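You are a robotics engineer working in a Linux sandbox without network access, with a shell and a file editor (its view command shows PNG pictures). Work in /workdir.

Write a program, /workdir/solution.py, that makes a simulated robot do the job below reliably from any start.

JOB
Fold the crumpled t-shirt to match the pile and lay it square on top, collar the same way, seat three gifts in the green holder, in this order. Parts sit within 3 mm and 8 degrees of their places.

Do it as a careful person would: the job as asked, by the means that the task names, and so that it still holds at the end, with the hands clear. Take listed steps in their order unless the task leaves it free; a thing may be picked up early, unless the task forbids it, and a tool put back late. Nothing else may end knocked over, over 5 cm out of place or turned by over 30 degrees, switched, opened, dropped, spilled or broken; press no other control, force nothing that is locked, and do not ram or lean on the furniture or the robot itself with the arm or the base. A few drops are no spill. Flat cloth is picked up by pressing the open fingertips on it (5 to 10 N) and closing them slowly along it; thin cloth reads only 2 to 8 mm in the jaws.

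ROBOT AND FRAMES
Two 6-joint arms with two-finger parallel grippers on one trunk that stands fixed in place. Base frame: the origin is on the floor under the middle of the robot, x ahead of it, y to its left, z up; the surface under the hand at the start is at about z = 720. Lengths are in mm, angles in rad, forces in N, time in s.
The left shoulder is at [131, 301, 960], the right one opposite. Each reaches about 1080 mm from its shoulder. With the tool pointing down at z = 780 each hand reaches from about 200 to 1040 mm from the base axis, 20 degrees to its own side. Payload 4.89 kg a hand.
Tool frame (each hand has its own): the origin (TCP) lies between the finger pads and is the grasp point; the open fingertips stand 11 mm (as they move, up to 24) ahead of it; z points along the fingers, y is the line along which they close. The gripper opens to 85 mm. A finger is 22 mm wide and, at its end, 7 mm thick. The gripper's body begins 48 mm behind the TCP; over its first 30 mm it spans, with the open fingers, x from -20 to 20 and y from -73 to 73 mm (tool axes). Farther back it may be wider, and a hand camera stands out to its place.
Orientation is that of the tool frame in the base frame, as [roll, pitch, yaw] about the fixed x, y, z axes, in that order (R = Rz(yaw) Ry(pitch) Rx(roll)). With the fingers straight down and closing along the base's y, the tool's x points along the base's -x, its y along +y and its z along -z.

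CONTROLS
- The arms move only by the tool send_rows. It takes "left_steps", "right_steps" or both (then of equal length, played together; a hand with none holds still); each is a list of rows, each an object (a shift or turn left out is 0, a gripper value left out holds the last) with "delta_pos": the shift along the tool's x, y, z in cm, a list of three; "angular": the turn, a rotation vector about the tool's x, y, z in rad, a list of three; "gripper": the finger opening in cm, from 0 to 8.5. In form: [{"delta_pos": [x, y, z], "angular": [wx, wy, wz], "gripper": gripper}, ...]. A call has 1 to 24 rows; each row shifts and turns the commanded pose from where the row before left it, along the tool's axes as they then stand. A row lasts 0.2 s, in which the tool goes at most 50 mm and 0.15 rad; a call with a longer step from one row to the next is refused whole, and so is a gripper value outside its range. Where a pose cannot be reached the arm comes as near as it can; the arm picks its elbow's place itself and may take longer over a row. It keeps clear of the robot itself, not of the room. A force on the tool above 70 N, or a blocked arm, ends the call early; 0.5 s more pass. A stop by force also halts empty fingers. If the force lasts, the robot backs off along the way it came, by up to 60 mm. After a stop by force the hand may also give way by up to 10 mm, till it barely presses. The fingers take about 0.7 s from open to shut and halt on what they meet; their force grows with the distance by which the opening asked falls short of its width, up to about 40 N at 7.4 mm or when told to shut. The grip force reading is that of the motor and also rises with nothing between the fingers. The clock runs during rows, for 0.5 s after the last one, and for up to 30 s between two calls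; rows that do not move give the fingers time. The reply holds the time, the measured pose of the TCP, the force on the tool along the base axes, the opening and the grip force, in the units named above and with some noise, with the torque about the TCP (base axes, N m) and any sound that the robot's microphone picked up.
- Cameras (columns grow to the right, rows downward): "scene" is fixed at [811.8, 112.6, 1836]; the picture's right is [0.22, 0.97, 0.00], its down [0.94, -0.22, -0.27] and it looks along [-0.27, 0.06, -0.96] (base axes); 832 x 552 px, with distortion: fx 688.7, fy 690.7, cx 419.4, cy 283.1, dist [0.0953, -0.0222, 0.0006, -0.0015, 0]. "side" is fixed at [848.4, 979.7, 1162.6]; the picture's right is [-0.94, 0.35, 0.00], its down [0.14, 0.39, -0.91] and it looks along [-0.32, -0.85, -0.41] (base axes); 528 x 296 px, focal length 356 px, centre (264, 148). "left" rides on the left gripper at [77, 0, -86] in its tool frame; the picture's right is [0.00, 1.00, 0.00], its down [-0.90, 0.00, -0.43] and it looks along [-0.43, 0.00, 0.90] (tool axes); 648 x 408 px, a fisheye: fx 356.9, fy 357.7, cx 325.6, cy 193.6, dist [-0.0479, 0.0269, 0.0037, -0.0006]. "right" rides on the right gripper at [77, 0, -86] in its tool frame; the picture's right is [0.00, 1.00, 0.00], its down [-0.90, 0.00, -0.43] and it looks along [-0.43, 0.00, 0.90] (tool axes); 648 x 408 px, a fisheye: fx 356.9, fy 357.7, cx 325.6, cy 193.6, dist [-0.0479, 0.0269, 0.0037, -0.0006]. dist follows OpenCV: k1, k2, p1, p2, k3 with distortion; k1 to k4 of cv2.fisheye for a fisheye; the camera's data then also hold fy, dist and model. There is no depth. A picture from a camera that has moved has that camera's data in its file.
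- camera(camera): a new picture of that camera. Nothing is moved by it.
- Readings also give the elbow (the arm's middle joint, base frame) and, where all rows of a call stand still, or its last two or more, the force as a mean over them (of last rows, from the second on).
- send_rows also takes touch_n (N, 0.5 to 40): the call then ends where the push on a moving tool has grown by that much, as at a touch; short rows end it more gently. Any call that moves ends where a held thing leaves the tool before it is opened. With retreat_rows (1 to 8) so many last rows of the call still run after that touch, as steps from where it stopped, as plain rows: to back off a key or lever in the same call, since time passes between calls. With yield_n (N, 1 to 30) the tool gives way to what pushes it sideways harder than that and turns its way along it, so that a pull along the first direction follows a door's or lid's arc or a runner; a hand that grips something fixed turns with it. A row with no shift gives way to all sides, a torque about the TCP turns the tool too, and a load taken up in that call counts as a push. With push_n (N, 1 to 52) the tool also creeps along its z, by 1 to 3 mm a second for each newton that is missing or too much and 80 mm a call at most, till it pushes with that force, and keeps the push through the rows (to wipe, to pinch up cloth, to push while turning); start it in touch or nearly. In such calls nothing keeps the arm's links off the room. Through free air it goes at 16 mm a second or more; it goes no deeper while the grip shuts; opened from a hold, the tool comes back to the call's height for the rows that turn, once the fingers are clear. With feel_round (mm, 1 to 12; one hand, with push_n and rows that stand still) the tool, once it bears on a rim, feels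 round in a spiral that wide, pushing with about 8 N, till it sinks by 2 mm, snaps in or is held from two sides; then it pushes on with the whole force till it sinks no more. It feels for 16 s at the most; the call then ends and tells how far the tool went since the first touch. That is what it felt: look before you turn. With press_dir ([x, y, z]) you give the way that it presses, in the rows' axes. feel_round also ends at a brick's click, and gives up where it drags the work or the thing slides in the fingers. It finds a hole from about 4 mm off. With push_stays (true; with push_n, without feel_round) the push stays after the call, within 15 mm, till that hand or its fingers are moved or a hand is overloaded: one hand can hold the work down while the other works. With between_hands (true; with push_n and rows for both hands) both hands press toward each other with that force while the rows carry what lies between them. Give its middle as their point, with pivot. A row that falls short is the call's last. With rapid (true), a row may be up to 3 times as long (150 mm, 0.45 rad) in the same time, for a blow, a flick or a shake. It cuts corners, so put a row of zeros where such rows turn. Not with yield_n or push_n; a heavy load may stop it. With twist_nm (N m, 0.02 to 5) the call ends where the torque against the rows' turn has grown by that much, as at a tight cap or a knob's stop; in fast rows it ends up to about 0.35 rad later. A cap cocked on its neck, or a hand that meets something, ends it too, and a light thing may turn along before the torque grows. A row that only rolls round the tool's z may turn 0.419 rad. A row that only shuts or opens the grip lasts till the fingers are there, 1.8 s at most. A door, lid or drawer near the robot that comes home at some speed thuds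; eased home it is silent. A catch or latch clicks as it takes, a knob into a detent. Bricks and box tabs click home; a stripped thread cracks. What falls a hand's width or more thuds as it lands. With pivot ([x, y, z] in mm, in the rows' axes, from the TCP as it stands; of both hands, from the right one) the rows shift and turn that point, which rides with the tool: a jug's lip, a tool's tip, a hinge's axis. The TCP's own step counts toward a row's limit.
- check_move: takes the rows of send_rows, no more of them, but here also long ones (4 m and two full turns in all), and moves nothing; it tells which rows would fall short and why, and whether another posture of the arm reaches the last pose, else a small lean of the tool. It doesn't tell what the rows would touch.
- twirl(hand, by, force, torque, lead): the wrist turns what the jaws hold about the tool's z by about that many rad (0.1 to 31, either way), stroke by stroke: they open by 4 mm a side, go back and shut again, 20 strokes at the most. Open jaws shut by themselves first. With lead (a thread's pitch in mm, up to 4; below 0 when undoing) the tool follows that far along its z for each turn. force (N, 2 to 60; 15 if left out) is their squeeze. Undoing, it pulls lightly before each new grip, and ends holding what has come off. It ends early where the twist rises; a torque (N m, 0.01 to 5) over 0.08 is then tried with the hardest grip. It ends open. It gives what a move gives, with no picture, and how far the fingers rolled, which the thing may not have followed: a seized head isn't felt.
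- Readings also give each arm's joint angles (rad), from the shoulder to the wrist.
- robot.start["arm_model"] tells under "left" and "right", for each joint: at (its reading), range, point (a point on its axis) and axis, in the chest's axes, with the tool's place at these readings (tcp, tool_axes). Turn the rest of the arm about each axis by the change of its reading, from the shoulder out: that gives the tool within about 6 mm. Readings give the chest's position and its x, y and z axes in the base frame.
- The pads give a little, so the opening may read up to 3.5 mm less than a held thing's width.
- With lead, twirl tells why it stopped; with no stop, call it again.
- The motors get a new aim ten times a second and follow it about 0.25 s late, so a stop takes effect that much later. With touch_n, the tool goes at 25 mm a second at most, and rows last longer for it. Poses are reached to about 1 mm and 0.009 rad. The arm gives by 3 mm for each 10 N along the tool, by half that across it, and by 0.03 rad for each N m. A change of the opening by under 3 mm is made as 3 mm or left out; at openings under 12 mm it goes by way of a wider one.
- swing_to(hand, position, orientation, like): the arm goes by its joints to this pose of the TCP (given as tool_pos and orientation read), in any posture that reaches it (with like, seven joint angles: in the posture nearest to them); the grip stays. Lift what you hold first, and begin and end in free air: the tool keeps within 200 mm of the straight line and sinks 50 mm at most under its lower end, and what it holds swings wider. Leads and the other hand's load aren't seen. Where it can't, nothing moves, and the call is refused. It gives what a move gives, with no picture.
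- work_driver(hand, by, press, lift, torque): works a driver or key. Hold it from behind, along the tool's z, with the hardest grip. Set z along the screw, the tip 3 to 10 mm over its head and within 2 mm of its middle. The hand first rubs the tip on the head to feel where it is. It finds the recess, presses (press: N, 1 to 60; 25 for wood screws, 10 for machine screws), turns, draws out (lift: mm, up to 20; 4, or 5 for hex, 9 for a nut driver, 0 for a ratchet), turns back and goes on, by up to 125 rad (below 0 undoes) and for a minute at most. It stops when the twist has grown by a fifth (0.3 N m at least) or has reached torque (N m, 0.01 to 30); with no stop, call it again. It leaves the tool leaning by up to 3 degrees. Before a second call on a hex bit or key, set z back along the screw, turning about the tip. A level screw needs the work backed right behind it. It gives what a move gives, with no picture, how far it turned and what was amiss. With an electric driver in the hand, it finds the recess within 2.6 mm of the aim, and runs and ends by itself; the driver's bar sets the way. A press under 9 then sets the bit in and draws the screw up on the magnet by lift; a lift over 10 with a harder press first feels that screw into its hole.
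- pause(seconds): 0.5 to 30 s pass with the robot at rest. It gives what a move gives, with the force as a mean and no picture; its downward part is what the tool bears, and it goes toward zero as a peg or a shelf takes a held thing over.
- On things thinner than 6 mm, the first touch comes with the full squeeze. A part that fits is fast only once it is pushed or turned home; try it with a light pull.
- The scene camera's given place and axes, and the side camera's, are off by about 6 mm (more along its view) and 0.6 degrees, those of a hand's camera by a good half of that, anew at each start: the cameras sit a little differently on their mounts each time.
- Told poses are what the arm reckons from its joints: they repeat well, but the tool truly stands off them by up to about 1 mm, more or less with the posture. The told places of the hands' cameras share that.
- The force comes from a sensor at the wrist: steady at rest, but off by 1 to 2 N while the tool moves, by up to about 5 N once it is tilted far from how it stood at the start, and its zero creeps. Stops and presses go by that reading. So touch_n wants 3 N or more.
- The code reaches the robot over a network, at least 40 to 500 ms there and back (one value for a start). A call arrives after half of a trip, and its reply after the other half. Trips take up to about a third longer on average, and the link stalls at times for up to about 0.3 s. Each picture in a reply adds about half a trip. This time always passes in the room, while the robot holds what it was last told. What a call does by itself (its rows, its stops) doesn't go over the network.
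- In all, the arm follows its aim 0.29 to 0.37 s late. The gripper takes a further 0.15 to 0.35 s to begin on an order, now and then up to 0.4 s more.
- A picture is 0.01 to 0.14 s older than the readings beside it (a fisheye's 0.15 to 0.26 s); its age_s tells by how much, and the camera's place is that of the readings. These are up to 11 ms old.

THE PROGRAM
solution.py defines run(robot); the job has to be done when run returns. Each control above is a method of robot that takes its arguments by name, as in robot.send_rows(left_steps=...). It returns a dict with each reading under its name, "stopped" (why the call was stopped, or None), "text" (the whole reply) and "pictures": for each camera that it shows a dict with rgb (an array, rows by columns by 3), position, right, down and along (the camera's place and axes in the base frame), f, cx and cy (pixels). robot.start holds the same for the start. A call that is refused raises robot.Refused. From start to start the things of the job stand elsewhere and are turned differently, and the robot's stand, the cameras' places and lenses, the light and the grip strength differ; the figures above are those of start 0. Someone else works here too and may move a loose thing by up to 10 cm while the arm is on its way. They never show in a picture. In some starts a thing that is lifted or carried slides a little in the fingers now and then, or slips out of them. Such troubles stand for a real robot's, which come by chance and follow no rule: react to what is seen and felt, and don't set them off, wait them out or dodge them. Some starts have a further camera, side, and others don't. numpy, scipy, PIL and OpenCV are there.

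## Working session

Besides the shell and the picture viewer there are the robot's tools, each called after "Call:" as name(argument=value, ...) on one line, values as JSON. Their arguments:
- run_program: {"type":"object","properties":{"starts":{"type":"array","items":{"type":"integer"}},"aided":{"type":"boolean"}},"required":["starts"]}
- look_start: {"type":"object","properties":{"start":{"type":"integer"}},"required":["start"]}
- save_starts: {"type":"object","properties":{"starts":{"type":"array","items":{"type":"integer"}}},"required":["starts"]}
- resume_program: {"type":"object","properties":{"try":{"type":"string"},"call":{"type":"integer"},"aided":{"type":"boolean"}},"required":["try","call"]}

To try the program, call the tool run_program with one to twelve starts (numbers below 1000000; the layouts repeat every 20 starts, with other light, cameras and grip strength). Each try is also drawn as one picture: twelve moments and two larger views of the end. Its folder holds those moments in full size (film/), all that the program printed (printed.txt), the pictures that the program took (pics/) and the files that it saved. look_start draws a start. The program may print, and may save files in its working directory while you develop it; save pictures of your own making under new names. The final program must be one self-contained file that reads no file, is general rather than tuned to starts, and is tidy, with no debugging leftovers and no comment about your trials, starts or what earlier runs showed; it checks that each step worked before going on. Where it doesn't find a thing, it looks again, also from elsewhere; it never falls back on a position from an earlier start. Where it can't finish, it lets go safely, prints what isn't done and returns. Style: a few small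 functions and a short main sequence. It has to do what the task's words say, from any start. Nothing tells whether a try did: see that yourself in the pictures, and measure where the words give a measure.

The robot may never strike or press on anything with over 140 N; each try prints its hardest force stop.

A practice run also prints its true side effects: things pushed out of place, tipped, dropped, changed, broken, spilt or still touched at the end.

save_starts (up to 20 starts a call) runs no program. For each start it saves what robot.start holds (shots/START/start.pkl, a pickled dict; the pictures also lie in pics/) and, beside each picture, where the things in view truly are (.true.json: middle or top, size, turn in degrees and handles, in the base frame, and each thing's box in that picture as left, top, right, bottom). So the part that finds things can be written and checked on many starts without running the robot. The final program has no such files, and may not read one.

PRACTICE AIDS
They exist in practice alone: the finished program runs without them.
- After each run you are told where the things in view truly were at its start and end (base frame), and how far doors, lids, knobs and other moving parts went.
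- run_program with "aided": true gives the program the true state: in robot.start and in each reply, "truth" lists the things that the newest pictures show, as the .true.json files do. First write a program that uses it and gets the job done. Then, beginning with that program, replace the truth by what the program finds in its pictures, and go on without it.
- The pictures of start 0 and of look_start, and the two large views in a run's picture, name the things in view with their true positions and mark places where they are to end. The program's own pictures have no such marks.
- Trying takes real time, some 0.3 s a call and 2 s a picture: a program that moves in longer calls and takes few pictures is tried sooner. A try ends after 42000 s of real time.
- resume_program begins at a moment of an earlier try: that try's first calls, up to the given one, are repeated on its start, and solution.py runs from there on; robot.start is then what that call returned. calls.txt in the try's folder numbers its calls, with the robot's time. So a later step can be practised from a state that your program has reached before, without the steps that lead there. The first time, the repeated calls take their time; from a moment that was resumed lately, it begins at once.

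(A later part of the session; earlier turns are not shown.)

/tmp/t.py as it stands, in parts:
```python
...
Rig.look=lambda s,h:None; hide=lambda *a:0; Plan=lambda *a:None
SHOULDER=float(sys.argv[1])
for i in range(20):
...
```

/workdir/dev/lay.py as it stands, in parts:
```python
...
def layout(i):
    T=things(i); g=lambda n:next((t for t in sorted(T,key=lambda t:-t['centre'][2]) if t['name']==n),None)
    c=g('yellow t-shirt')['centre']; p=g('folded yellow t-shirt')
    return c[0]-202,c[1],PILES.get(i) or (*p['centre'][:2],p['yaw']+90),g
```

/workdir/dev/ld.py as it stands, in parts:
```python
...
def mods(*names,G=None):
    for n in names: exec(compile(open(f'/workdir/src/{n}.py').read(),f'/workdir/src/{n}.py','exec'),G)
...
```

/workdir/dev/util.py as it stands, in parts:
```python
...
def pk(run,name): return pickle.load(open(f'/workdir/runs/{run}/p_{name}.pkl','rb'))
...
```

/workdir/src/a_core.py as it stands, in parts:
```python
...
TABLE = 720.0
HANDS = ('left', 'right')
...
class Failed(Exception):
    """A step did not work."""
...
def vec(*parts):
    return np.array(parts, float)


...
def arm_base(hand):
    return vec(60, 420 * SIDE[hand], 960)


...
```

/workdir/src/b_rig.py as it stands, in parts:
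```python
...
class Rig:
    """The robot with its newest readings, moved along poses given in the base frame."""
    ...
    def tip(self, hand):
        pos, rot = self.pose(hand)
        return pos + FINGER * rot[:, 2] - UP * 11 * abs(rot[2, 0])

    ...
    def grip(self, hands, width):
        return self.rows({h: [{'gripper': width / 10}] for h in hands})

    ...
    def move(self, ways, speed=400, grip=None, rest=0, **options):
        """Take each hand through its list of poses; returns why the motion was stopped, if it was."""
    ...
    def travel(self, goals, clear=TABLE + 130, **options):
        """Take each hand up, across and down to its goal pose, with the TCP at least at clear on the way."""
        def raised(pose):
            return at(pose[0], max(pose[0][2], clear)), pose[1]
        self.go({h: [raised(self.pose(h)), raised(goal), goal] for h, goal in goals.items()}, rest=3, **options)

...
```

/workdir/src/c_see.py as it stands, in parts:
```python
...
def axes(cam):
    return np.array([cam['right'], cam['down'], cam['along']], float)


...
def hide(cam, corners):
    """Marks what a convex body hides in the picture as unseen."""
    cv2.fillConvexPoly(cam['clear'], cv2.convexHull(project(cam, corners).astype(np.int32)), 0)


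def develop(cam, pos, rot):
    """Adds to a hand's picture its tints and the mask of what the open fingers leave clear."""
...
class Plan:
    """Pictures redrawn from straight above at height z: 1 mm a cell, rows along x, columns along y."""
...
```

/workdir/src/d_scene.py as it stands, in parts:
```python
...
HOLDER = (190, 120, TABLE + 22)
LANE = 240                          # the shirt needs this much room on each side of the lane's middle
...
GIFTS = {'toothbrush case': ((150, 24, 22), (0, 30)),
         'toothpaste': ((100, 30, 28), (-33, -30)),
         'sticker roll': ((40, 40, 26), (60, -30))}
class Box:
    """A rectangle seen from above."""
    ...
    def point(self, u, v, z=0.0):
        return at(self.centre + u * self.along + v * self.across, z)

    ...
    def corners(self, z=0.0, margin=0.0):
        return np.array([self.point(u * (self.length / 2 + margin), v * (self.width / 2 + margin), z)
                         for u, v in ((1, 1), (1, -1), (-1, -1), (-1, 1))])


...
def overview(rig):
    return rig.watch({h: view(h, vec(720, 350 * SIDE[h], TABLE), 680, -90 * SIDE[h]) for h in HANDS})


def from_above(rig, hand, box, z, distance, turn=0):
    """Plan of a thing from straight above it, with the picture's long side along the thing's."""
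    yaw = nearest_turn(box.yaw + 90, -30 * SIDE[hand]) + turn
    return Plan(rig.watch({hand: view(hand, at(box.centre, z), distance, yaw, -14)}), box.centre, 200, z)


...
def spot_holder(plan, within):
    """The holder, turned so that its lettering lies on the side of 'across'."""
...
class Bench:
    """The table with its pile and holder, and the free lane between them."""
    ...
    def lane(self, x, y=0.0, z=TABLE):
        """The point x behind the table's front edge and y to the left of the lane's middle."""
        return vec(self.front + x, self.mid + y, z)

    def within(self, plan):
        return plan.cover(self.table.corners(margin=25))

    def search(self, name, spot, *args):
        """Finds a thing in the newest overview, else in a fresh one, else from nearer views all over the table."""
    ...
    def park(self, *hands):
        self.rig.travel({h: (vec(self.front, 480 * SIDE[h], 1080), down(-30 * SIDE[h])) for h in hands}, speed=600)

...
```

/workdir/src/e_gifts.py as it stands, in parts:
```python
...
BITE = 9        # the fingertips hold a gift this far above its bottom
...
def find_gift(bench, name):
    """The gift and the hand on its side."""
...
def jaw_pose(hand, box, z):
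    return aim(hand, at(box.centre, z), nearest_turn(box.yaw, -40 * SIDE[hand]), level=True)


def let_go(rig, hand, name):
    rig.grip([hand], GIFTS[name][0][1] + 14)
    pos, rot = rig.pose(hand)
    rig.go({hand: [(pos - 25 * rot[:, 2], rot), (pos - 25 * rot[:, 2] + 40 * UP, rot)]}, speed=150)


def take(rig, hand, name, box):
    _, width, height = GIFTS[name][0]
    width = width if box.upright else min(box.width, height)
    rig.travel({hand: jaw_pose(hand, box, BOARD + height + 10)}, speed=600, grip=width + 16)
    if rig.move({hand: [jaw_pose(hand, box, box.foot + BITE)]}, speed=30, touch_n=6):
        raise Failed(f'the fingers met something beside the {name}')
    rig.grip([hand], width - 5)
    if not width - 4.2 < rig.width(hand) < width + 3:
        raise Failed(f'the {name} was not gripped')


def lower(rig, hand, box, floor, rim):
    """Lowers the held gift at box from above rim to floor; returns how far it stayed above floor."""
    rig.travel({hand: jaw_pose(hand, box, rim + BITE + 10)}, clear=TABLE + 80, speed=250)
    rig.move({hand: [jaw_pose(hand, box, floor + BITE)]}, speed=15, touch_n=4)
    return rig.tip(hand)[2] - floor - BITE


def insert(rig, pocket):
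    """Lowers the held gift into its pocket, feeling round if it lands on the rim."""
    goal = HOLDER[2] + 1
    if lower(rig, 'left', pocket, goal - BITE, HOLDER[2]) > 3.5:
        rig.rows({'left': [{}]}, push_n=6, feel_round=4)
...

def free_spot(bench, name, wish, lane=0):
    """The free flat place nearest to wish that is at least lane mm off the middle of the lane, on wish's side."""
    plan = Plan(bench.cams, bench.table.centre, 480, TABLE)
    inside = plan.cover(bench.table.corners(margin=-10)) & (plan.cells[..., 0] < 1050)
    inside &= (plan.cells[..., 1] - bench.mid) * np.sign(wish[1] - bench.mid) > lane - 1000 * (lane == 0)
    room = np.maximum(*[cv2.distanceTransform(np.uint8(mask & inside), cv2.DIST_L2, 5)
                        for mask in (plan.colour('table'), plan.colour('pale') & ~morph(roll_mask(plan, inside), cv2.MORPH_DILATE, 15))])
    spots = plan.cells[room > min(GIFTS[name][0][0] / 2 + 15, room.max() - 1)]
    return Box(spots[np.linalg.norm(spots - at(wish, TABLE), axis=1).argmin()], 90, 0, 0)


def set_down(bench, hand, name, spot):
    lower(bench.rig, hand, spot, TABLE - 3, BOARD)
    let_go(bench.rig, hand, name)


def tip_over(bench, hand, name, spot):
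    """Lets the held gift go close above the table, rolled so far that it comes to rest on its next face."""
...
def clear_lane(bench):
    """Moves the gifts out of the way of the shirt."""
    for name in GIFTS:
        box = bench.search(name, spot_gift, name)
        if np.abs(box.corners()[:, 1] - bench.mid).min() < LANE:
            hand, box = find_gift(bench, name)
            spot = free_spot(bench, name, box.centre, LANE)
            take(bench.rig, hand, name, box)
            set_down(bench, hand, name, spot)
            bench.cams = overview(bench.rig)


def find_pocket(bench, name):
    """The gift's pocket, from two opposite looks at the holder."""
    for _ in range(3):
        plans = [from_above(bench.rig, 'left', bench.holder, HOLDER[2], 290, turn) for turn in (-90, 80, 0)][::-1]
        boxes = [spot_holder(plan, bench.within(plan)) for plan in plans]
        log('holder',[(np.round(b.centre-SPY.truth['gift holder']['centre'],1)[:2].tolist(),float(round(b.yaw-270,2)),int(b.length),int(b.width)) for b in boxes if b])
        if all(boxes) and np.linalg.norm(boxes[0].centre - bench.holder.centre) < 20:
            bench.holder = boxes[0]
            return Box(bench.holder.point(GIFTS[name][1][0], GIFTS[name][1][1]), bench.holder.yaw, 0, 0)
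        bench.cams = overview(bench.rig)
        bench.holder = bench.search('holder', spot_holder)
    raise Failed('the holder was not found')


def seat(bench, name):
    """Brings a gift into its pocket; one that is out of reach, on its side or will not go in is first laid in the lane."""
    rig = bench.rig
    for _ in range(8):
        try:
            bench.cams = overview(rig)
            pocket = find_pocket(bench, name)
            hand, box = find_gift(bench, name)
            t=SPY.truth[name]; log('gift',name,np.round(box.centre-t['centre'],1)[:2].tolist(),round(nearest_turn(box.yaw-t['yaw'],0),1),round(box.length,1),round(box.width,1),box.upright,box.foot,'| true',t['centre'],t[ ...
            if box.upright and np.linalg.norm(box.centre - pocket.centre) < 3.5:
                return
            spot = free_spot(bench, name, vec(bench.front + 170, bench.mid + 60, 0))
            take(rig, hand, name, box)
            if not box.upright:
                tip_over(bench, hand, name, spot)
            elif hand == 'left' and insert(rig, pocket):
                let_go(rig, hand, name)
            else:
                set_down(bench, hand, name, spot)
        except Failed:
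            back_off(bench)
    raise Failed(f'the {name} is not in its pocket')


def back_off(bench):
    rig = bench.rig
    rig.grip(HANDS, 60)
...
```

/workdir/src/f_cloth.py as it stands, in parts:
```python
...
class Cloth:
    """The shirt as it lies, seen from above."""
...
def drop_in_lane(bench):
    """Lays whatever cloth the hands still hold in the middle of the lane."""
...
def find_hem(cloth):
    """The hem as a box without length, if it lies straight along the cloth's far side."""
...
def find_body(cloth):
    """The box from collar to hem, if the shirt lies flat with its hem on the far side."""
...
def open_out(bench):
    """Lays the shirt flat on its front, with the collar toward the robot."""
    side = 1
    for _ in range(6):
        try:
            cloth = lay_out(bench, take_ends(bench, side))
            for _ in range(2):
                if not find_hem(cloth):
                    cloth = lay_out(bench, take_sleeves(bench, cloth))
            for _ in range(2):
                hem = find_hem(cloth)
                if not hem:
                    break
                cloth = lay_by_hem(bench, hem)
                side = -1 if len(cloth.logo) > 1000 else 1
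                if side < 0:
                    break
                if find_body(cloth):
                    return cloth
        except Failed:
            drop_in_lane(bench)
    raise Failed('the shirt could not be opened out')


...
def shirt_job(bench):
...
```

View /workdir/view/a.png

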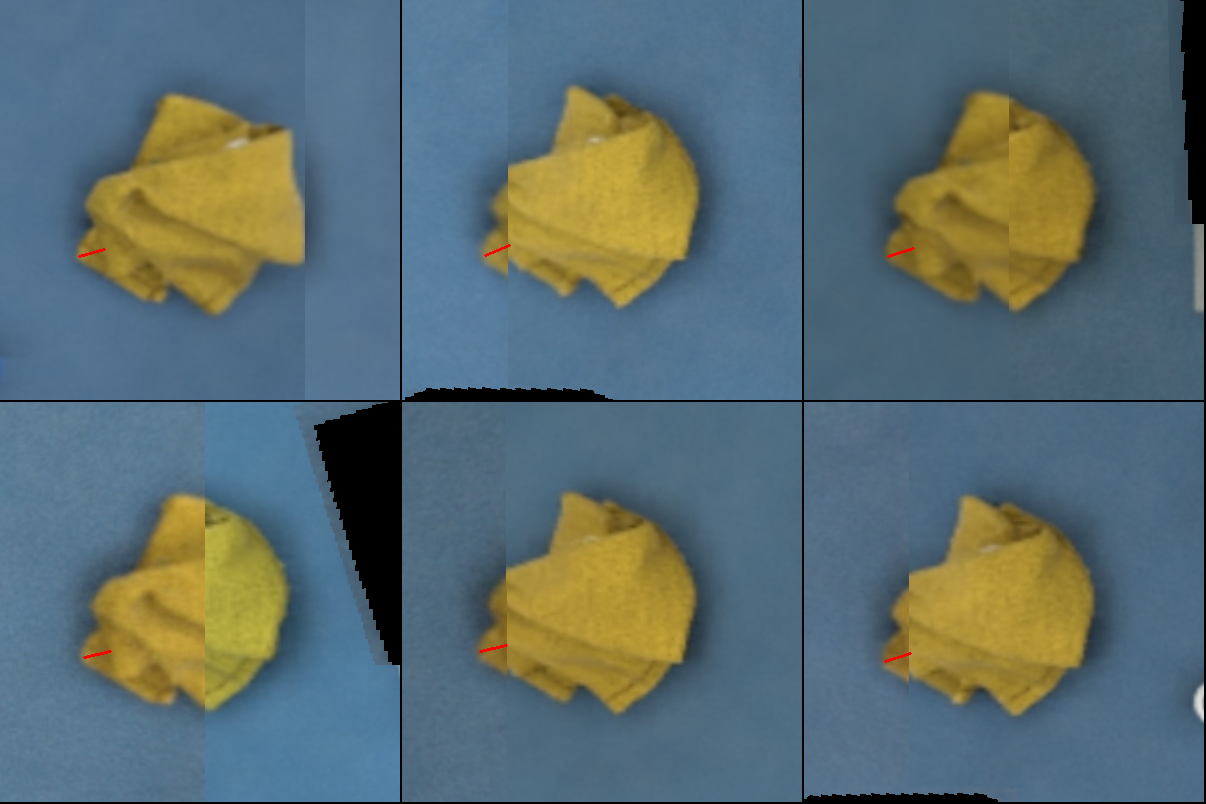

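```bash
cd /workdir; python - <<'E'
p='src/e_gifts.py'; s=open(p).read()
a=s.index("def take(rig"); b=s.index("def free_spot")
s=s[:a]+'''def take(rig, hand, name, box):
    """Grips a gift; returns whether the fingers got down to their usual hold."""
    _, width, height = GIFTS[name][0]
    width = width if box.upright else min(box.width, height)
    rig.travel({hand: jaw_pose(hand, box, HOLDER[2] + height + 5)}, speed=600, grip=width + 16)
    touched = rig.move({hand: [jaw_pose(hand, box, box.foot + BITE)]}, speed=30, touch_n=6)
    if touched:
        rig.move({hand: [jaw_pose(hand, box, rig.tip(hand)[2] + 3)]})
    rig.grip([hand], width - 5)
    if not width - 4.2 < rig.width(hand) < width + 3:
        raise Failed(f'the {name} was not gripped')
    return not touched


def lower(rig, hand, box, floor, rim):
    """Lowers the held gift at box from above rim to floor; returns whether it got there."""
    rig.travel({hand: jaw_pose(hand, box, rim + BITE + 10)}, clear=TABLE + 80, speed=250)
    rig.move({hand: [jaw_pose(hand, box, floor + BITE)]}, speed=15, touch_n=4)
    return rig.tip(hand)[2] < floor + BITE + 3.5


'''+s[b:]
a=s.index("def find_pocket"); 
s=s[:a]+'''def find_pocket(bench, name):
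    for _ in range(3):
        plan = from_above(bench.rig, 'left', bench.holder, HOLDER[2], 290)
        box = spot_holder(plan, bench.within(plan))
        if box and np.linalg.norm(box.centre - bench.holder.centre) < 20:
            bench.holder = box
            return Box(box.point(*GIFTS[name][1]), box.yaw, 0, 0)
        bench.cams = overview(bench.rig)
        bench.holder = bench.search('holder', spot_holder)
    raise Failed('the holder was not found')


def seat(bench, name):
    """Brings a gift into its pocket; one that is far off, on its side or will not go in is first laid in the lane."""
    rig = bench.rig
    for _ in range(10):
        if rig.state['clock'] > CAP[1]: break  #dev
        try:
            bench.cams = overview(rig)
            pocket = find_pocket(bench, name)
            hand, box = find_gift(bench, name)
            log('gift', name, box.centre, box.yaw, box.length, box.width, box.upright, box.foot, '| pocket', pocket.centre, SPY.truth.get(name))  #dev
            if box.upright and np.linalg.norm(box.centre - pocket.centre) < 3:
                return
            spot = free_spot(bench, name, bench.lane(170, 60))
            ready = take(rig, hand, name, box) and hand == 'left' and np.linalg.norm(box.centre - arm_base(hand)) < 800
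            if not box.upright:
                tip_over(bench, hand, name, spot)
            elif ready and lower(rig, hand, pocket, HOLDER[2] + 1 - BITE, HOLDER[2]):
                let_go(rig, hand, name)
            else:
                set_down(bench, hand, name, spot)
        except Failed:
            back_off(bench)
    raise Failed(f'the {name} is not in its pocket')


def back_off(bench):
    bench.rig.grip(HANDS, 60)
    bench.park(*HANDS)
'''
s=s.replace('''    for name in GIFTS:
        box = bench.search(name, spot_gift, name)
        if np.abs(box.corners()[:, 1] - bench.mid).min() < LANE:
            hand, box = find_gift(bench, name)
            spot = free_spot(bench, name, box.centre, LANE)
            take(bench.rig, hand, name, box)
            set_down(bench, hand, name, spot)
            bench.cams = overview(bench.rig)
''','''    for name in GIFTS:
        for _ in range(3):
            if np.abs(bench.search(name, spot_gift, name).corners()[:, 1] - bench.mid).min() > LANE - 8:
                break
            try:
                hand, box = find_gift(bench, name)
                spot = free_spot(bench, name, box.centre, LANE)
                take(bench.rig, hand, name, box)
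                set_down(bench, hand, name, spot)
            except Failed:
                back_off(bench)
            bench.cams = overview(bench.rig)
''')
open(p,'w').write(s)
p='src/f_cloth.py'; s=open(p).read()
s=s.replace('''    for _ in range(6):
        try:
            cloth = lay_out''','''    for _ in range(6):
        if bench.rig.state['clock'] > CAP[0]: break  #dev
        try:
            cloth = lay_out''')
open(p,'w').write(s)
E
cat > src/x_main.py <<'E'


def run(robot):
    global SHOULDER, CAP
    SHOULDER = (365, 365, 300)[SPY.number // 20 % 3]
    rig = Rig(robot)
    CAP = [1e9, 1e9]
    bench = Bench(rig)
    log('mid', bench.mid, 'front', bench.front, 'pile', bench.pile.centre, bench.pile.yaw, 'SHOULDER', SHOULDER)
    clear_lane(bench)
    CAP[0] = rig.state['clock'] + 110
    try:
        shirt_job(bench)
    except Failed as e:
        print(e)
        drop_in_lane(bench)
    CAP[1] = rig.state['clock'] + 420
    for name in GIFTS:
        try:
            seat(bench, name)
        except Failed as e:
            print(e)
    bench.park(*HANDS)
E
cat > mk.sh <<'E'
#!/bin/bash
# dev build: ./mk.sh main
cd /workdir; cat src/a_core.py src/b_rig.py src/c_see.py src/d_scene.py src/e_gifts.py src/f_cloth.py src/${1:-x_main}.py src/z_hook.py > solution.py; python -m pyflakes solution.py 2>/dev/null | grep undefined; python -c "compile(open('solution.py').read(),'s','exec')"
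E
./mk.sh; sed -i 's/^SHOULDER=/CAP=[1e9,1e9];SHOULDER=/' /tmp/t.py; python /tmp/t.py 300 | grep -v '^short'
cat > /tmp/v2.py <<'E'
exec(open('/workdir/dev/ld.py').read()); mods('a_core','b_rig','c_see','d_scene','e_gifts','f_cloth',G=globals())
import lay
log=lambda *a:print('   ',*[np.round(x,1) if isinstance(x,(np.ndarray,float)) else x for x in a])
for s in (0,3,4,5,11,12,16,17):
  for n in ('s1','s2'):
    cam,sh,_=pk(f'006_start{s}',n); x0,yc,p,g=lay.layout(s)
    cam={k:(np.array(v) if isinstance(v,list) else v) for k,v in cam.items()}
    R=np.linalg.lstsq(np.array([[0,1,0],[-.9,0,-.43],[-.43,0,.9]]),axes(cam),rcond=None)[0].T
    c=develop(cam,cam['position']-R@[77,0,-86],R); B=Box(p[:2],p[2],229,189); hide(c,np.r_[B.corners(720,12),B.corners(770,12)])
    cl=Cloth(Plan([c],vec(x0+210,yc),420,724)); print(s,n,sh['lies_open'],np.round(sh['own_corners'][:2]).tolist()); print('   ->',bool(find_hem(cl) if n=='s1' else find_body(cl)))
E
python /tmp/v2.py
```

```text
  0 shirt_job/fold_side/fold/pinch gap 10 6 10
  0 shirt_job/fold_side/fold/pinch gap 10 0 6
  0 shirt_job/fold_side/fold/pinch gap 11 0 5
  0 shirt_job/fold_side/fold/pinch gap 13 4 10
  5 shirt_job/fold_side/fold/pinch gap 14 5 10
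  10 shirt_job/fold_side/fold/pinch gap 8 5 10
  10 shirt_job/fold_side/fold/pinch gap 12 0 6
  12 shirt_job/fold_side/fold/pinch gap 8 5 10
  12 shirt_job/fold_side/fold/pinch gap 9 0 6
  12 shirt_job/fold_side/fold/pinch gap 11 1 5
  12 shirt_job/fold_side/fold/pinch gap 11 4 10
  14 shirt_job/fold_side/fold/pinch gap 4 5 10
  14 shirt_job/fold_side/fold/pinch gap 12 0 6
0 s1 0.63 [[902.0, 203.0, 727.0], [864.0, -107.0, 728.0]]
    hem [892.  41.   0.] -9.4 306.1 over 11.0 fill 1.0
   -> True
0 s2 0.74 [[975.0, 167.0, 742.0], [962.0, 74.0, 736.0]]
    hem [957. 106.   0.] -20.8 186.1 over 32.0 fill 1.0
   -> False
3 s1 0.65 [[861.0, 124.0, 722.0], [822.0, -178.0, 731.0]]
    hem [839.  -29.5   0. ] -6.2 294.7 over 12.6 fill 1.0
   -> True
3 s2 0.94 [[920.0, 160.0, 733.0], [918.0, -144.0, 725.0]]
    hem [901.    2.5   0. ] -7.2 301.4 over 21.2 fill 1.0
    body [692.8  36.8   0. ] -9.4 421.7 301.4 fill 1.0 logo 0
   -> False
4 s1 0.68 [[903.0, 96.0, 722.0], [856.0, -199.0, 724.0]]
    hem [882.5 -51.5   0. ] -10.4 293.8 over 12.1 fill 1.0
   -> True
4 s2 0.74 [[976.0, 68.0, 741.0], [963.0, -32.0, 734.0]]
    hem [977.5  34.    0. ] -5.5 114.5 over 4.9 fill 1.0
   -> False
5 s1 0.62 [[793.0, 191.0, 722.0], [747.0, -109.0, 724.0]]
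    hem [784.  39.   0.] -11.1 301.6 over 10.8 fill 1.0
   -> True
5 s2 0.91 [[875.0, 260.0, 724.0], [866.0, -21.0, 731.0]]
    hem [859. 116.   0.] -13.8 292.5 over 25.1 fill 1.0
   -> False
11 s1 0.63 [[899.0, -13.0, 722.0], [811.0, -320.0, 728.0]]
    hem [ 857.5 -168.5    0. ] -16.5 313.9 over 15.9 fill 1.0
   -> True
11 s2 0.94 [[967.0, 65.0, 726.0], [964.0, -233.0, 733.0]]
    hem [949.  -80.5   0. ] 7.5 307.6 over 29.3 fill 1.0
   -> False
12 s1 0.67 [[909.0, 204.0, 725.0], [868.0, -102.0, 724.0]]
    hem [889.5  54.5   0. ] -9.5 297.1 over 11.1 fill 1.0
   -> True
12 s2 0.93 [[968.0, 261.0, 722.0], [962.0, -34.0, 725.0]]
    hem [950.  118.5   0. ] -9.6 289.0 over 24.8 fill 1.0
   -> False
16 s1 0.66 [[797.0, 7.0, 722.0], [764.0, -299.0, 727.0]]
    hem [ 791. -149.    0.] -9.2 301.8 over 10.8 fill 1.0
   -> True
16 s2 0.75 [[871.0, -42.0, 739.0], [858.0, -132.0, 733.0]]
    hem [ 877. -111.    0.] -6.9 133.0 over 6.7 fill 1.0
   -> False
17 s1 0.68 [[799.0, 26.0, 722.0], [789.0, -273.0, 728.0]]
    hem [ 803.5 -124.5    0. ] -3.7 295.6 over 6.2 fill 1.0
   -> True
17 s2 0.95 [[863.0, 63.0, 722.0], [865.0, -229.0, 726.0]]
    hem [848.5 -78.5   0. ] 7.8 303.8 over 34.5 fill 1.0
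   -> False
```

Call:
run_program(starts=[60,61,63,66,71,74,77,82,105,107,113,118], aided=true)

```text
start 60: the program ran to its end; ended at 647 s after 349 calls; force stops 0; side effects: none; picture: runs/010_start60/film.png
truly, at the start (base frame, mm): yellow t-shirt middle [757.0, 105.0, 742.0], its own corners (two of the hem, then the upper outer ends) [[706.0, 82.0, 723.0], [761.0, 111.0, 722.0], [790.0, 44.0, 721.0], [713.0, 221.0, 721.0]], the middle of its top edge [803.0, 141.0, 722.0], 22% lying open; toothbrush case middle [598.0, 380.0, 739.0], turned 86.0 degrees; toothpaste middle [723.0, 502.0, 742.0], turned 99.0 degrees; sticker roll middle [590.0, -321.0, 738.0], turned 52.0 degrees; gift board middle [740.0, 472.0, 724.0], turned -90.0 degrees; t-shirt board middle [771.0, -234.0, 724.0], turned -90.0 degrees
truly, at the end (base frame, mm): yellow t-shirt middle [750.0, 120.0, 724.0], its own corners (two of the hem, then the upper outer ends) [[977.0, 273.0, 722.0], [972.0, -18.0, 724.0], [616.0, -69.0, 725.0], [617.0, 317.0, 723.0]], the middle of its top edge [553.0, 119.0, 722.0], 93% lying open; toothbrush case middle [959.0, 498.0, 731.0], turned 90.0 degrees; toothpaste middle [953.0, 344.0, 734.0], turned 90.0 degrees; sticker roll middle [590.0, -321.0, 738.0], turned 52.0 degrees; gift board middle [740.0, 472.0, 724.0], turned -90.0 degrees; gift holder middle [820.0, 472.0, 735.0], turned -90.0 degrees
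truly, parts that move: sliding glass door slides from 0 (shut) to 1150 (open) mm: 1150 at the start, 1150 to 1150 on the way, 1150 at the end
a motion was stopped: fell short
the toothbrush case is not in its pocket
the toothpaste is not in its pocket
the sticker roll is not in its pocket

start 61: the program ran to its end; ended at 627 s after 290 calls; force stops 0; side effects: none; picture: runs/010_start61/film.png
truly, at the start (base frame, mm): yellow t-shirt middle [657.0, -95.0, 742.0], its own corners (two of the hem, then the upper outer ends) [[606.0, -118.0, 723.0], [661.0, -89.0, 722.0], [689.0, -156.0, 721.0], [613.0, 21.0, 721.0]], the middle of its top edge [702.0, -59.0, 722.0], 22% lying open; toothbrush case middle [494.0, 244.0, 739.0], turned -91.0 degrees; toothpaste middle [588.0, 321.0, 742.0], turned 13.0 degrees; sticker roll middle [489.0, -342.0, 741.0], turned -156.0 degrees; gift board middle [640.0, 272.0, 724.0], turned -90.0 degrees; gift holder middle [720.0, 272.0, 735.0], turned -90.0 degrees; folded yellow t-shirt middle [694.0, -423.0, 759.0], turned -85.0 degrees; folded yellow t-shirt middle [694.0, -416.0, 738.0], turned -87.0 degrees; t-shirt board middle [646.0, -423.0, 724.0], turned -86.0 degrees
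truly, at the end (base frame, mm): yellow t-shirt middle [685.0, -165.0, 740.0], its own corners (two of the hem, then the upper outer ends) [[631.0, -188.0, 722.0], [692.0, -160.0, 722.0], [721.0, -229.0, 721.0], [644.0, -53.0, 724.0]], the middle of its top edge [732.0, -131.0, 722.0], 22% lying open; toothbrush case middle [671.0, 54.0, 731.0], turned -90.0 degrees; toothpaste middle [540.0, 90.0, 734.0], turned -86.0 degrees; sticker roll middle [489.0, -342.0, 741.0], turned -156.0 degrees; folded yellow t-shirt middle [694.0, -423.0, 759.0], turned -85.0 degrees; t-shirt board middle [646.0, -423.0, 724.0], turned -86.0 degrees; folded yellow t-shirt middle [694.0, -416.0, 738.0], turned -87.0 degrees
the shirt could not be opened out
the toothbrush case is not in its pocket
the toothpaste is not in its pocket
the sticker roll is not in its pocket

start 63: the program ran to its end; ended at 177 s after 100 calls; force stops 0; side effects: none; picture: runs/010_start63/film.png
truly, at the start (base frame, mm): yellow t-shirt middle [707.0, 5.0, 742.0], its own corners (two of the hem, then the upper outer ends) [[656.0, -18.0, 723.0], [711.0, 11.0, 722.0], [740.0, -56.0, 721.0], [663.0, 121.0, 721.0]], the middle of its top edge [753.0, 41.0, 722.0], 22% lying open; toothbrush case middle [520.0, 326.0, 736.0], turned -110.0 degrees; toothpaste middle [645.0, 372.0, 742.0], turned -90.0 degrees; sticker roll middle [602.0, -353.0, 741.0], turned 119.0 degrees; gift board middle [690.0, 372.0, 724.0], turned -90.0 degrees; t-shirt board middle [765.0, -290.0, 724.0], turned -89.0 degrees; folded yellow t-shirt middle [813.0, -292.0, 759.0], turned -88.0 degrees; gift holder middle [770.0, 372.0, 735.0], turned -90.0 degrees; folded yellow t-shirt middle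 [811.0, -288.0, 738.0], turned -91.0 degrees
truly, at the end (base frame, mm): yellow t-shirt middle [601.0, 246.0, 749.0], its own corners (two of the hem, then the upper outer ends) [[563.0, 215.0, 726.0], [575.0, 227.0, 721.0], [638.0, 147.0, 747.0], [535.0, 237.0, 721.0]], the middle of its top edge [647.0, 289.0, 730.0], 21% lying open; toothbrush case middle [930.0, 372.0, 731.0], turned -90.0 degrees; toothpaste middle [645.0, 372.0, 742.0], turned -90.0 degrees; sticker roll middle [602.0, -353.0, 741.0], turned 119.0 degrees; gift board middle [690.0, 372.0, 724.0], turned -90.0 degrees; gift holder middle [770.0, 372.0, 735.0], turned -90.0 degrees
a motion was stopped: fell short
on was stopped: {stopped}')
<run_path>.Failed: a motion was stopped: fell short

start 66: the program ran to its end; ended at 627 s after 312 calls; force stops 0; side effects: none; picture: runs/010_start66/film.png
truly, at the start (base frame, mm): yellow t-shirt middle [757.0, 6.0, 742.0], its own corners (two of the hem, then the upper outer ends) [[706.0, -17.0, 723.0], [761.0, 12.0, 722.0], [790.0, -56.0, 721.0], [713.0, 121.0, 721.0]], the middle of its top edge [802.0, 41.0, 722.0], 22% lying open; toothbrush case middle [606.0, 458.0, 739.0], turned -177.0 degrees; toothpaste middle [695.0, 372.0, 742.0], turned -90.0 degrees; sticker roll middle [670.0, -379.0, 741.0], turned 75.0 degrees; gift board middle [740.0, 372.0, 724.0], turned -90.0 degrees
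truly, at the end (base frame, mm): yellow t-shirt middle [759.0, 172.0, 752.0], its own corners (two of the hem, then the upper outer ends) [[691.0, 192.0, 723.0], [722.0, 238.0, 724.0], [805.0, 111.0, 721.0], [649.0, 223.0, 722.0]], the middle of its top edge [780.0, 264.0, 722.0], 19% lying open; toothbrush case middle [632.0, -4.0, 731.0], turned 90.0 degrees; toothpaste middle [608.0, 135.0, 734.0], turned -90.0 degrees; sticker roll middle [670.0, -379.0, 741.0], turned 75.0 degrees; gift board middle [740.0, 372.0, 724.0], turned -90.0 degrees
the shirt could not be opened out
the toothbrush case is not in its pocket
the toothpaste is not in its pocket
the sticker roll is not in its pocket

start 71: the program ran to its end; ended at 611 s after 298 calls; force stops 0; side effects: none; picture: runs/010_start71/film.png
truly, at the start (base frame, mm): yellow t-shirt middle [757.0, -95.0, 742.0], its own corners (two of the hem, then the upper outer ends) [[706.0, -118.0, 723.0], [761.0, -89.0, 722.0], [789.0, -156.0, 721.0], [713.0, 21.0, 721.0]], the middle of its top edge [802.0, -59.0, 722.0], 22% lying open; toothbrush case middle [562.0, 295.0, 732.0], turned -93.0 degrees; toothpaste middle [695.0, 272.0, 742.0], turned -90.0 degrees; sticker roll middle [553.0, -352.0, 737.0], turned 41.0 degrees; gift board middle [740.0, 272.0, 724.0], turned -90.0 degrees; gift holder middle [820.0, 272.0, 735.0], turned -90.0 degrees; folded yellow t-shirt middle [788.0, -445.0, 759.0], turned -89.0 degrees; t-shirt board middle [740.0, -442.0, 724.0], turned -90.0 degrees; folded yellow t-shirt middle [786.0, -442.0, 738.0], turned -91.0 degrees
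truly, at the end (base frame, mm): 
the shirt could not be opened out
the toothbrush case is not in its pocket
the toothpaste is not in its pocket
the sticker roll is not in its pocket

start 74: the program ran to its end; ended at 704 s after 391 calls; force stops 0; side effects: none; picture: runs/010_start74/film.png
truly, at the start (base frame, mm): yellow t-shirt middle [707.0, 105.0, 742.0], its own corners (two of the hem, then the upper outer ends) [[656.0, 82.0, 723.0], [711.0, 111.0, 722.0], [740.0, 44.0, 721.0], [663.0, 221.0, 721.0]], the middle of its top edge [753.0, 141.0, 722.0], 22% lying open; toothbrush case middle [541.0, 488.0, 739.0], turned 134.0 degrees; toothpaste middle [645.0, 472.0, 742.0], turned -90.0 degrees; sticker roll middle [596.0, -223.0, 741.0], turned 21.0 degrees; t-shirt board middle [759.0, -152.0, 724.0], turned -92.0 degrees; folded yellow t-shirt middle [806.0, -157.0, 759.0], turned -91.0 degrees; folded yellow t-shirt middle [805.0, -155.0, 738.0], turned -94.0 degrees; gift board middle [690.0, 472.0, 724.0], turned -90.0 degrees
truly, at the end (base frame, mm): yellow t-shirt middle [785.0, -158.0, 783.0], its own corners (two of the hem, then the upper outer ends) [[841.0, -96.0, 777.0], [851.0, -211.0, 779.0], [844.0, -161.0, 779.0], [827.0, -134.0, 791.0]], the middle of its top edge [913.0, -152.0, 771.0], 30% lying open; toothbrush case middle [746.0, 217.0, 731.0], turned 90.0 degrees; toothpaste middle [564.0, 216.0, 734.0], turned -90.0 degrees; sticker roll middle [596.0, -223.0, 741.0], turned 21.0 degrees; gift board middle [690.0, 472.0, 724.0], turned -90.0 degrees
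truly, parts that move: sliding glass door slides from 0 (shut) to 1150 (open) mm: 1150 at the start, 1150 to 1150 on the way, 1150 at the end
the toothbrush case is not in its pocket
the toothpaste is not in its pocket
the sticker roll is not in its pocket

start 77: the program ran to its end; ended at 655 s after 298 calls; force stops 0; side effects: none; picture: runs/010_start77/film.png
truly, at the start (base frame, mm): yellow t-shirt middle [657.0, -95.0, 742.0], its own corners (two of the hem, then the upper outer ends) [[606.0, -118.0, 723.0], [661.0, -89.0, 722.0], [689.0, -156.0, 721.0], [613.0, 21.0, 721.0]], the middle of its top edge [702.0, -59.0, 722.0], 22% lying open; toothbrush case middle [530.0, 272.0, 739.0], turned -90.0 degrees; toothpaste middle [595.0, 272.0, 742.0], turned -90.0 degrees; sticker roll middle [563.0, -315.0, 737.0], turned -159.0 degrees; folded yellow t-shirt middle [757.0, -454.0, 759.0], turned -93.0 degrees; gift holder middle [720.0, 272.0, 735.0], turned -90.0 degrees; gift board middle [640.0, 272.0, 724.0], turned -90.0 degrees; t-shirt board middle [709.0, -448.0, 724.0], turned -94.0 degrees; folded yellow t-shirt middle [755.0, -453.0, 738.0], turned -95.0 degrees
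truly, at the end (base frame, mm): yellow t-shirt middle [679.0, -163.0, 740.0], its own corners (two of the hem, then the upper outer ends) [[625.0, -186.0, 722.0], [686.0, -157.0, 722.0], [716.0, -226.0, 721.0], [640.0, -49.0, 723.0]], the middle of its top edge [727.0, -129.0, 722.0], 22% lying open; toothbrush case middle [657.0, 59.0, 731.0], turned -90.0 degrees; toothpaste middle [574.0, 0.0, 734.0], turned -90.0 degrees; sticker roll middle [587.0, -369.0, 741.0], turned -74.0 degrees; t-shirt board middle [709.0, -448.0, 724.0], turned -94.0 degrees
truly, parts that move: sliding glass door slides from 0 (shut) to 1150 (open) mm: 1150 at the start, 1150 to 1150 on the way, 1150 at the end
the shirt could not be opened out
the toothbrush case is not in its pocket
the toothpaste is not in its pocket
the sticker roll is not in its pocket

start 82: the program ran to its end; ended at 634 s after 329 calls; force stops 0; side effects: none; picture: runs/010_start82/film.png
truly, at the start (base frame, mm): yellow t-shirt middle [707.0, -45.0, 742.0], its own corners (two of the hem, then the upper outer ends) [[656.0, -68.0, 723.0], [711.0, -39.0, 722.0], [740.0, -106.0, 721.0], [663.0, 71.0, 721.0]], the middle of its top edge [752.0, -9.0, 722.0], 22% lying open; toothbrush case middle [580.0, 322.0, 739.0], turned -90.0 degrees; toothpaste middle [513.0, 248.0, 734.0], turned -99.0 degrees; sticker roll middle [540.0, -294.0, 741.0], turned -86.0 degrees; gift board middle [690.0, 322.0, 724.0], turned -90.0 degrees; folded yellow t-shirt middle [765.0, -328.0, 759.0], turned -77.0 degrees; folded yellow t-shirt middle [764.0, -318.0, 738.0], turned -80.0 degrees; t-shirt board middle [718.0, -334.0, 724.0], turned -78.0 degrees; gift holder middle [770.0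, 322.0, 735.0], turned -90.0 degrees
truly, at the end (base frame, mm): yellow t-shirt middle [735.0, -118.0, 740.0], its own corners (two of the hem, then the upper outer ends) [[679.0, -139.0, 722.0], [741.0, -112.0, 722.0], [769.0, -183.0, 721.0], [699.0, -5.0, 724.0]], the middle of its top edge [784.0, -86.0, 722.0], 22% lying open; toothbrush case middle [747.0, 90.0, 731.0], turned -90.0 degrees; toothpaste middle [566.0, 69.0, 734.0], turned -90.0 degrees; sticker roll middle [540.0, -294.0, 741.0], turned -86.0 degrees; gift board middle [690.0, 322.0, 724.0], turned -90.0 degrees
the shirt could not be opened out
the toothbrush case is not in its pocket
the toothpaste is not in its pocket
the sticker roll is not in its pocket

start 105: the program ran to its end; ended at 609 s after 318 calls; force stops 0; side effects: none; picture: runs/010_start105/film.png
truly, at the start (base frame, mm): yellow t-shirt middle [657.0, 106.0, 742.0], its own corners (two of the hem, then the upper outer ends) [[606.0, 83.0, 723.0], [661.0, 112.0, 722.0], [690.0, 44.0, 721.0], [613.0, 221.0, 721.0]], the middle of its top edge [702.0, 141.0, 722.0], 22% lying open; toothbrush case middle [476.0, 464.0, 737.0], turned -117.0 degrees; toothpaste middle [595.0, 472.0, 742.0], turned -90.0 degrees; sticker roll middle [602.0, -194.0, 741.0], turned 124.0 degrees; t-shirt board middle [753.0, -223.0, 724.0], turned -89.0 degrees; gift board middle [640.0, 472.0, 724.0], turned -90.0 degrees; folded yellow t-shirt middle [801.0, -226.0, 759.0], turned -88.0 degrees; folded yellow t-shirt middle [799.0, -222.0, 738.0], turned -90.0 degrees; gift holder middle [720.0, 472.0, 735.0], turned -90.0 degrees
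truly, at the end (base frame, mm): yellow t-shirt middle [554.0, 243.0, 741.0], its own corners (two of the hem, then the upper outer ends) [[529.0, 224.0, 721.0], [566.0, 255.0, 722.0], [631.0, 182.0, 742.0], [498.0, 293.0, 721.0]], the middle of its top edge [621.0, 293.0, 725.0], 24% lying open; toothbrush case middle [634.0, 106.0, 731.0], turned -90.0 degrees; toothpaste middle [554.0, 70.0, 734.0], turned -90.0 degrees; sticker roll middle [602.0, -194.0, 741.0], turned 124.0 degrees; gift board middle [640.0, 472.0, 724.0], turned -90.0 degrees; gift holder middle [720.0, 472.0, 735.0], turned -90.0 degrees
truly, parts that move: sliding glass door slides from 0 (shut) to 1150 (open) mm: 1150 at the start, 1150 to 1150 on the way, 1150 at the end
the shirt could not be opened out
the toothbrush case is not in its pocket
the toothpaste is not in its pocket
the sticker roll is not in its pocket

start 107: the program ran to its end; ended at 654 s after 363 calls; force stops 0; side effects: none; picture: runs/010_start107/film.png
truly, at the start (base frame, mm): yellow t-shirt middle [757.0, -45.0, 742.0], its own corners (two of the hem, then the upper outer ends) [[706.0, -68.0, 723.0], [761.0, -39.0, 722.0], [790.0, -106.0, 721.0], [713.0, 71.0, 721.0]], the middle of its top edge [802.0, -9.0, 722.0], 22% lying open; toothbrush case middle [603.0, 328.0, 739.0], turned 108.0 degrees; toothpaste middle [695.0, 322.0, 742.0], turned -90.0 degrees; sticker roll middle [635.0, -287.0, 741.0], turned -2.0 degrees; gift board middle [740.0, 322.0, 724.0], turned -90.0 degrees; gift holder middle [820.0, 322.0, 735.0], turned -90.0 degrees
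truly, at the end (base frame, mm): yellow t-shirt middle [837.0, -361.0, 784.0], its own corners (two of the hem, then the upper outer ends) [[888.0, -276.0, 771.0], [910.0, -453.0, 776.0], [911.0, -350.0, 777.0], [890.0, -299.0, 771.0]], the middle of its top edge [960.0, -342.0, 771.0], 31% lying open; toothbrush case middle [777.0, 57.0, 731.0], turned 90.0 degrees; toothpaste middle [607.0, 70.0, 734.0], turned -90.0 degrees; sticker roll middle [635.0, -287.0, 741.0], turned -2.0 degrees; gift board middle [740.0, 322.0, 724.0], turned -90.0 degrees
truly, parts that move: sliding glass door slides from 0 (shut) to 1150 (open) mm: 1150 at the start, 1150 to 1150 on the way, 1150 at the end
the toothbrush case is not in its pocket
the toothpaste is not in its pocket
the sticker roll is not in its pocket

start 113: the program ran to its end; ended at 792 s after 385 calls; force stops 0; side effects: none; picture: runs/010_start113/film.png
truly, at the start (base frame, mm): yellow t-shirt middle [757.0, 5.0, 742.0], its own corners (two of the hem, then the upper outer ends) [[706.0, -18.0, 723.0], [761.0, 11.0, 722.0], [790.0, -56.0, 721.0], [713.0, 121.0, 721.0]], the middle of its top edge [803.0, 41.0, 722.0], 22% lying open; toothbrush case middle [583.0, 347.0, 738.0], turned -116.0 degrees; toothpaste middle [708.0, 392.0, 742.0], turned -70.0 degrees; sticker roll middle [633.0, -420.0, 741.0], turned 32.0 degrees; gift board middle [740.0, 372.0, 724.0], turned -90.0 degrees; folded yellow t-shirt middle [801.0, -281.0, 759.0], turned -70.0 degrees; t-shirt board middle [754.0, -294.0, 724.0], turned -71.0 degrees; folded yellow t-shirt middle [798.0, -277.0, 738.0], turned -72.0 degrees
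truly, at the end (base frame, mm): yellow t-shirt middle [790.0, -291.0, 782.0], its own corners (two of the hem, then the upper outer ends) [[863.0, -222.0, 780.0], [886.0, -370.0, 726.0], [854.0, -324.0, 784.0], [828.0, -271.0, 783.0]], the middle of its top edge [897.0, -254.0, 771.0], 30% lying open; toothbrush case middle [809.0, 128.0, 731.0], turned -90.0 degrees; toothpaste middle [683.0, 128.0, 734.0], turned -91.0 degrees; sticker roll middle [633.0, -420.0, 741.0], turned 32.0 degrees; gift board middle [746.0, 366.0, 724.0], turned -87.0 degrees
truly, parts that move: sliding glass door slides from 0 (shut) to 1150 (open) mm: 1150 at the start, 1150 to 1150 on the way, 1150 at the end
the toothbrush case is not in its pocket
the toothpaste is not in its pocket
the sticker roll is not in its pocket

start 118: the program ran to its end; ended at 637 s after 308 calls; force stops 0; side effects: none; picture: runs/010_start118/film.png
truly, at the start (base frame, mm): yellow t-shirt middle [757.0, 56.0, 742.0], its own corners (two of the hem, then the upper outer ends) [[706.0, 33.0, 723.0], [761.0, 62.0, 722.0], [790.0, -6.0, 721.0], [713.0, 171.0, 721.0]], the middle of its top edge [802.0, 91.0, 722.0], 22% lying open; toothbrush case middle [574.0, 349.0, 736.0], turned -102.0 degrees; toothpaste middle [695.0, 422.0, 742.0], turned -90.0 degrees; sticker roll middle [621.0, -224.0, 741.0], turned 163.0 degrees; folded yellow t-shirt middle [827.0, -283.0, 759.0], turned -83.0 degrees; t-shirt board middle [779.0, -285.0, 724.0], turned -85.0 degrees; folded yellow t-shirt middle [827.0, -276.0, 738.0], turned -86.0 degrees; gift board middle [740.0, 422.0, 724.0], turned -90.0 degrees
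truly, at the end (base frame, mm): yellow t-shirt middle [783.0, -12.0, 740.0], its own corners (two of the hem, then the upper outer ends) [[729.0, -36.0, 722.0], [790.0, -7.0, 722.0], [821.0, -76.0, 721.0], [739.0, 101.0, 723.0]], the middle of its top edge [830.0, 23.0, 722.0], 22% lying open; toothbrush case middle [780.0, 193.0, 731.0], turned -90.0 degrees; toothpaste middle [695.0, 160.0, 734.0], turned -90.0 degrees; sticker roll middle [621.0, -224.0, 741.0], turned 163.0 degrees; gift board middle [740.0, 422.0, 724.0], turned -90.0 degrees
the shirt could not be opened out
the toothbrush case is not in its pocket
the toothpaste is not in its pocket
the sticker roll is not in its pocket
```

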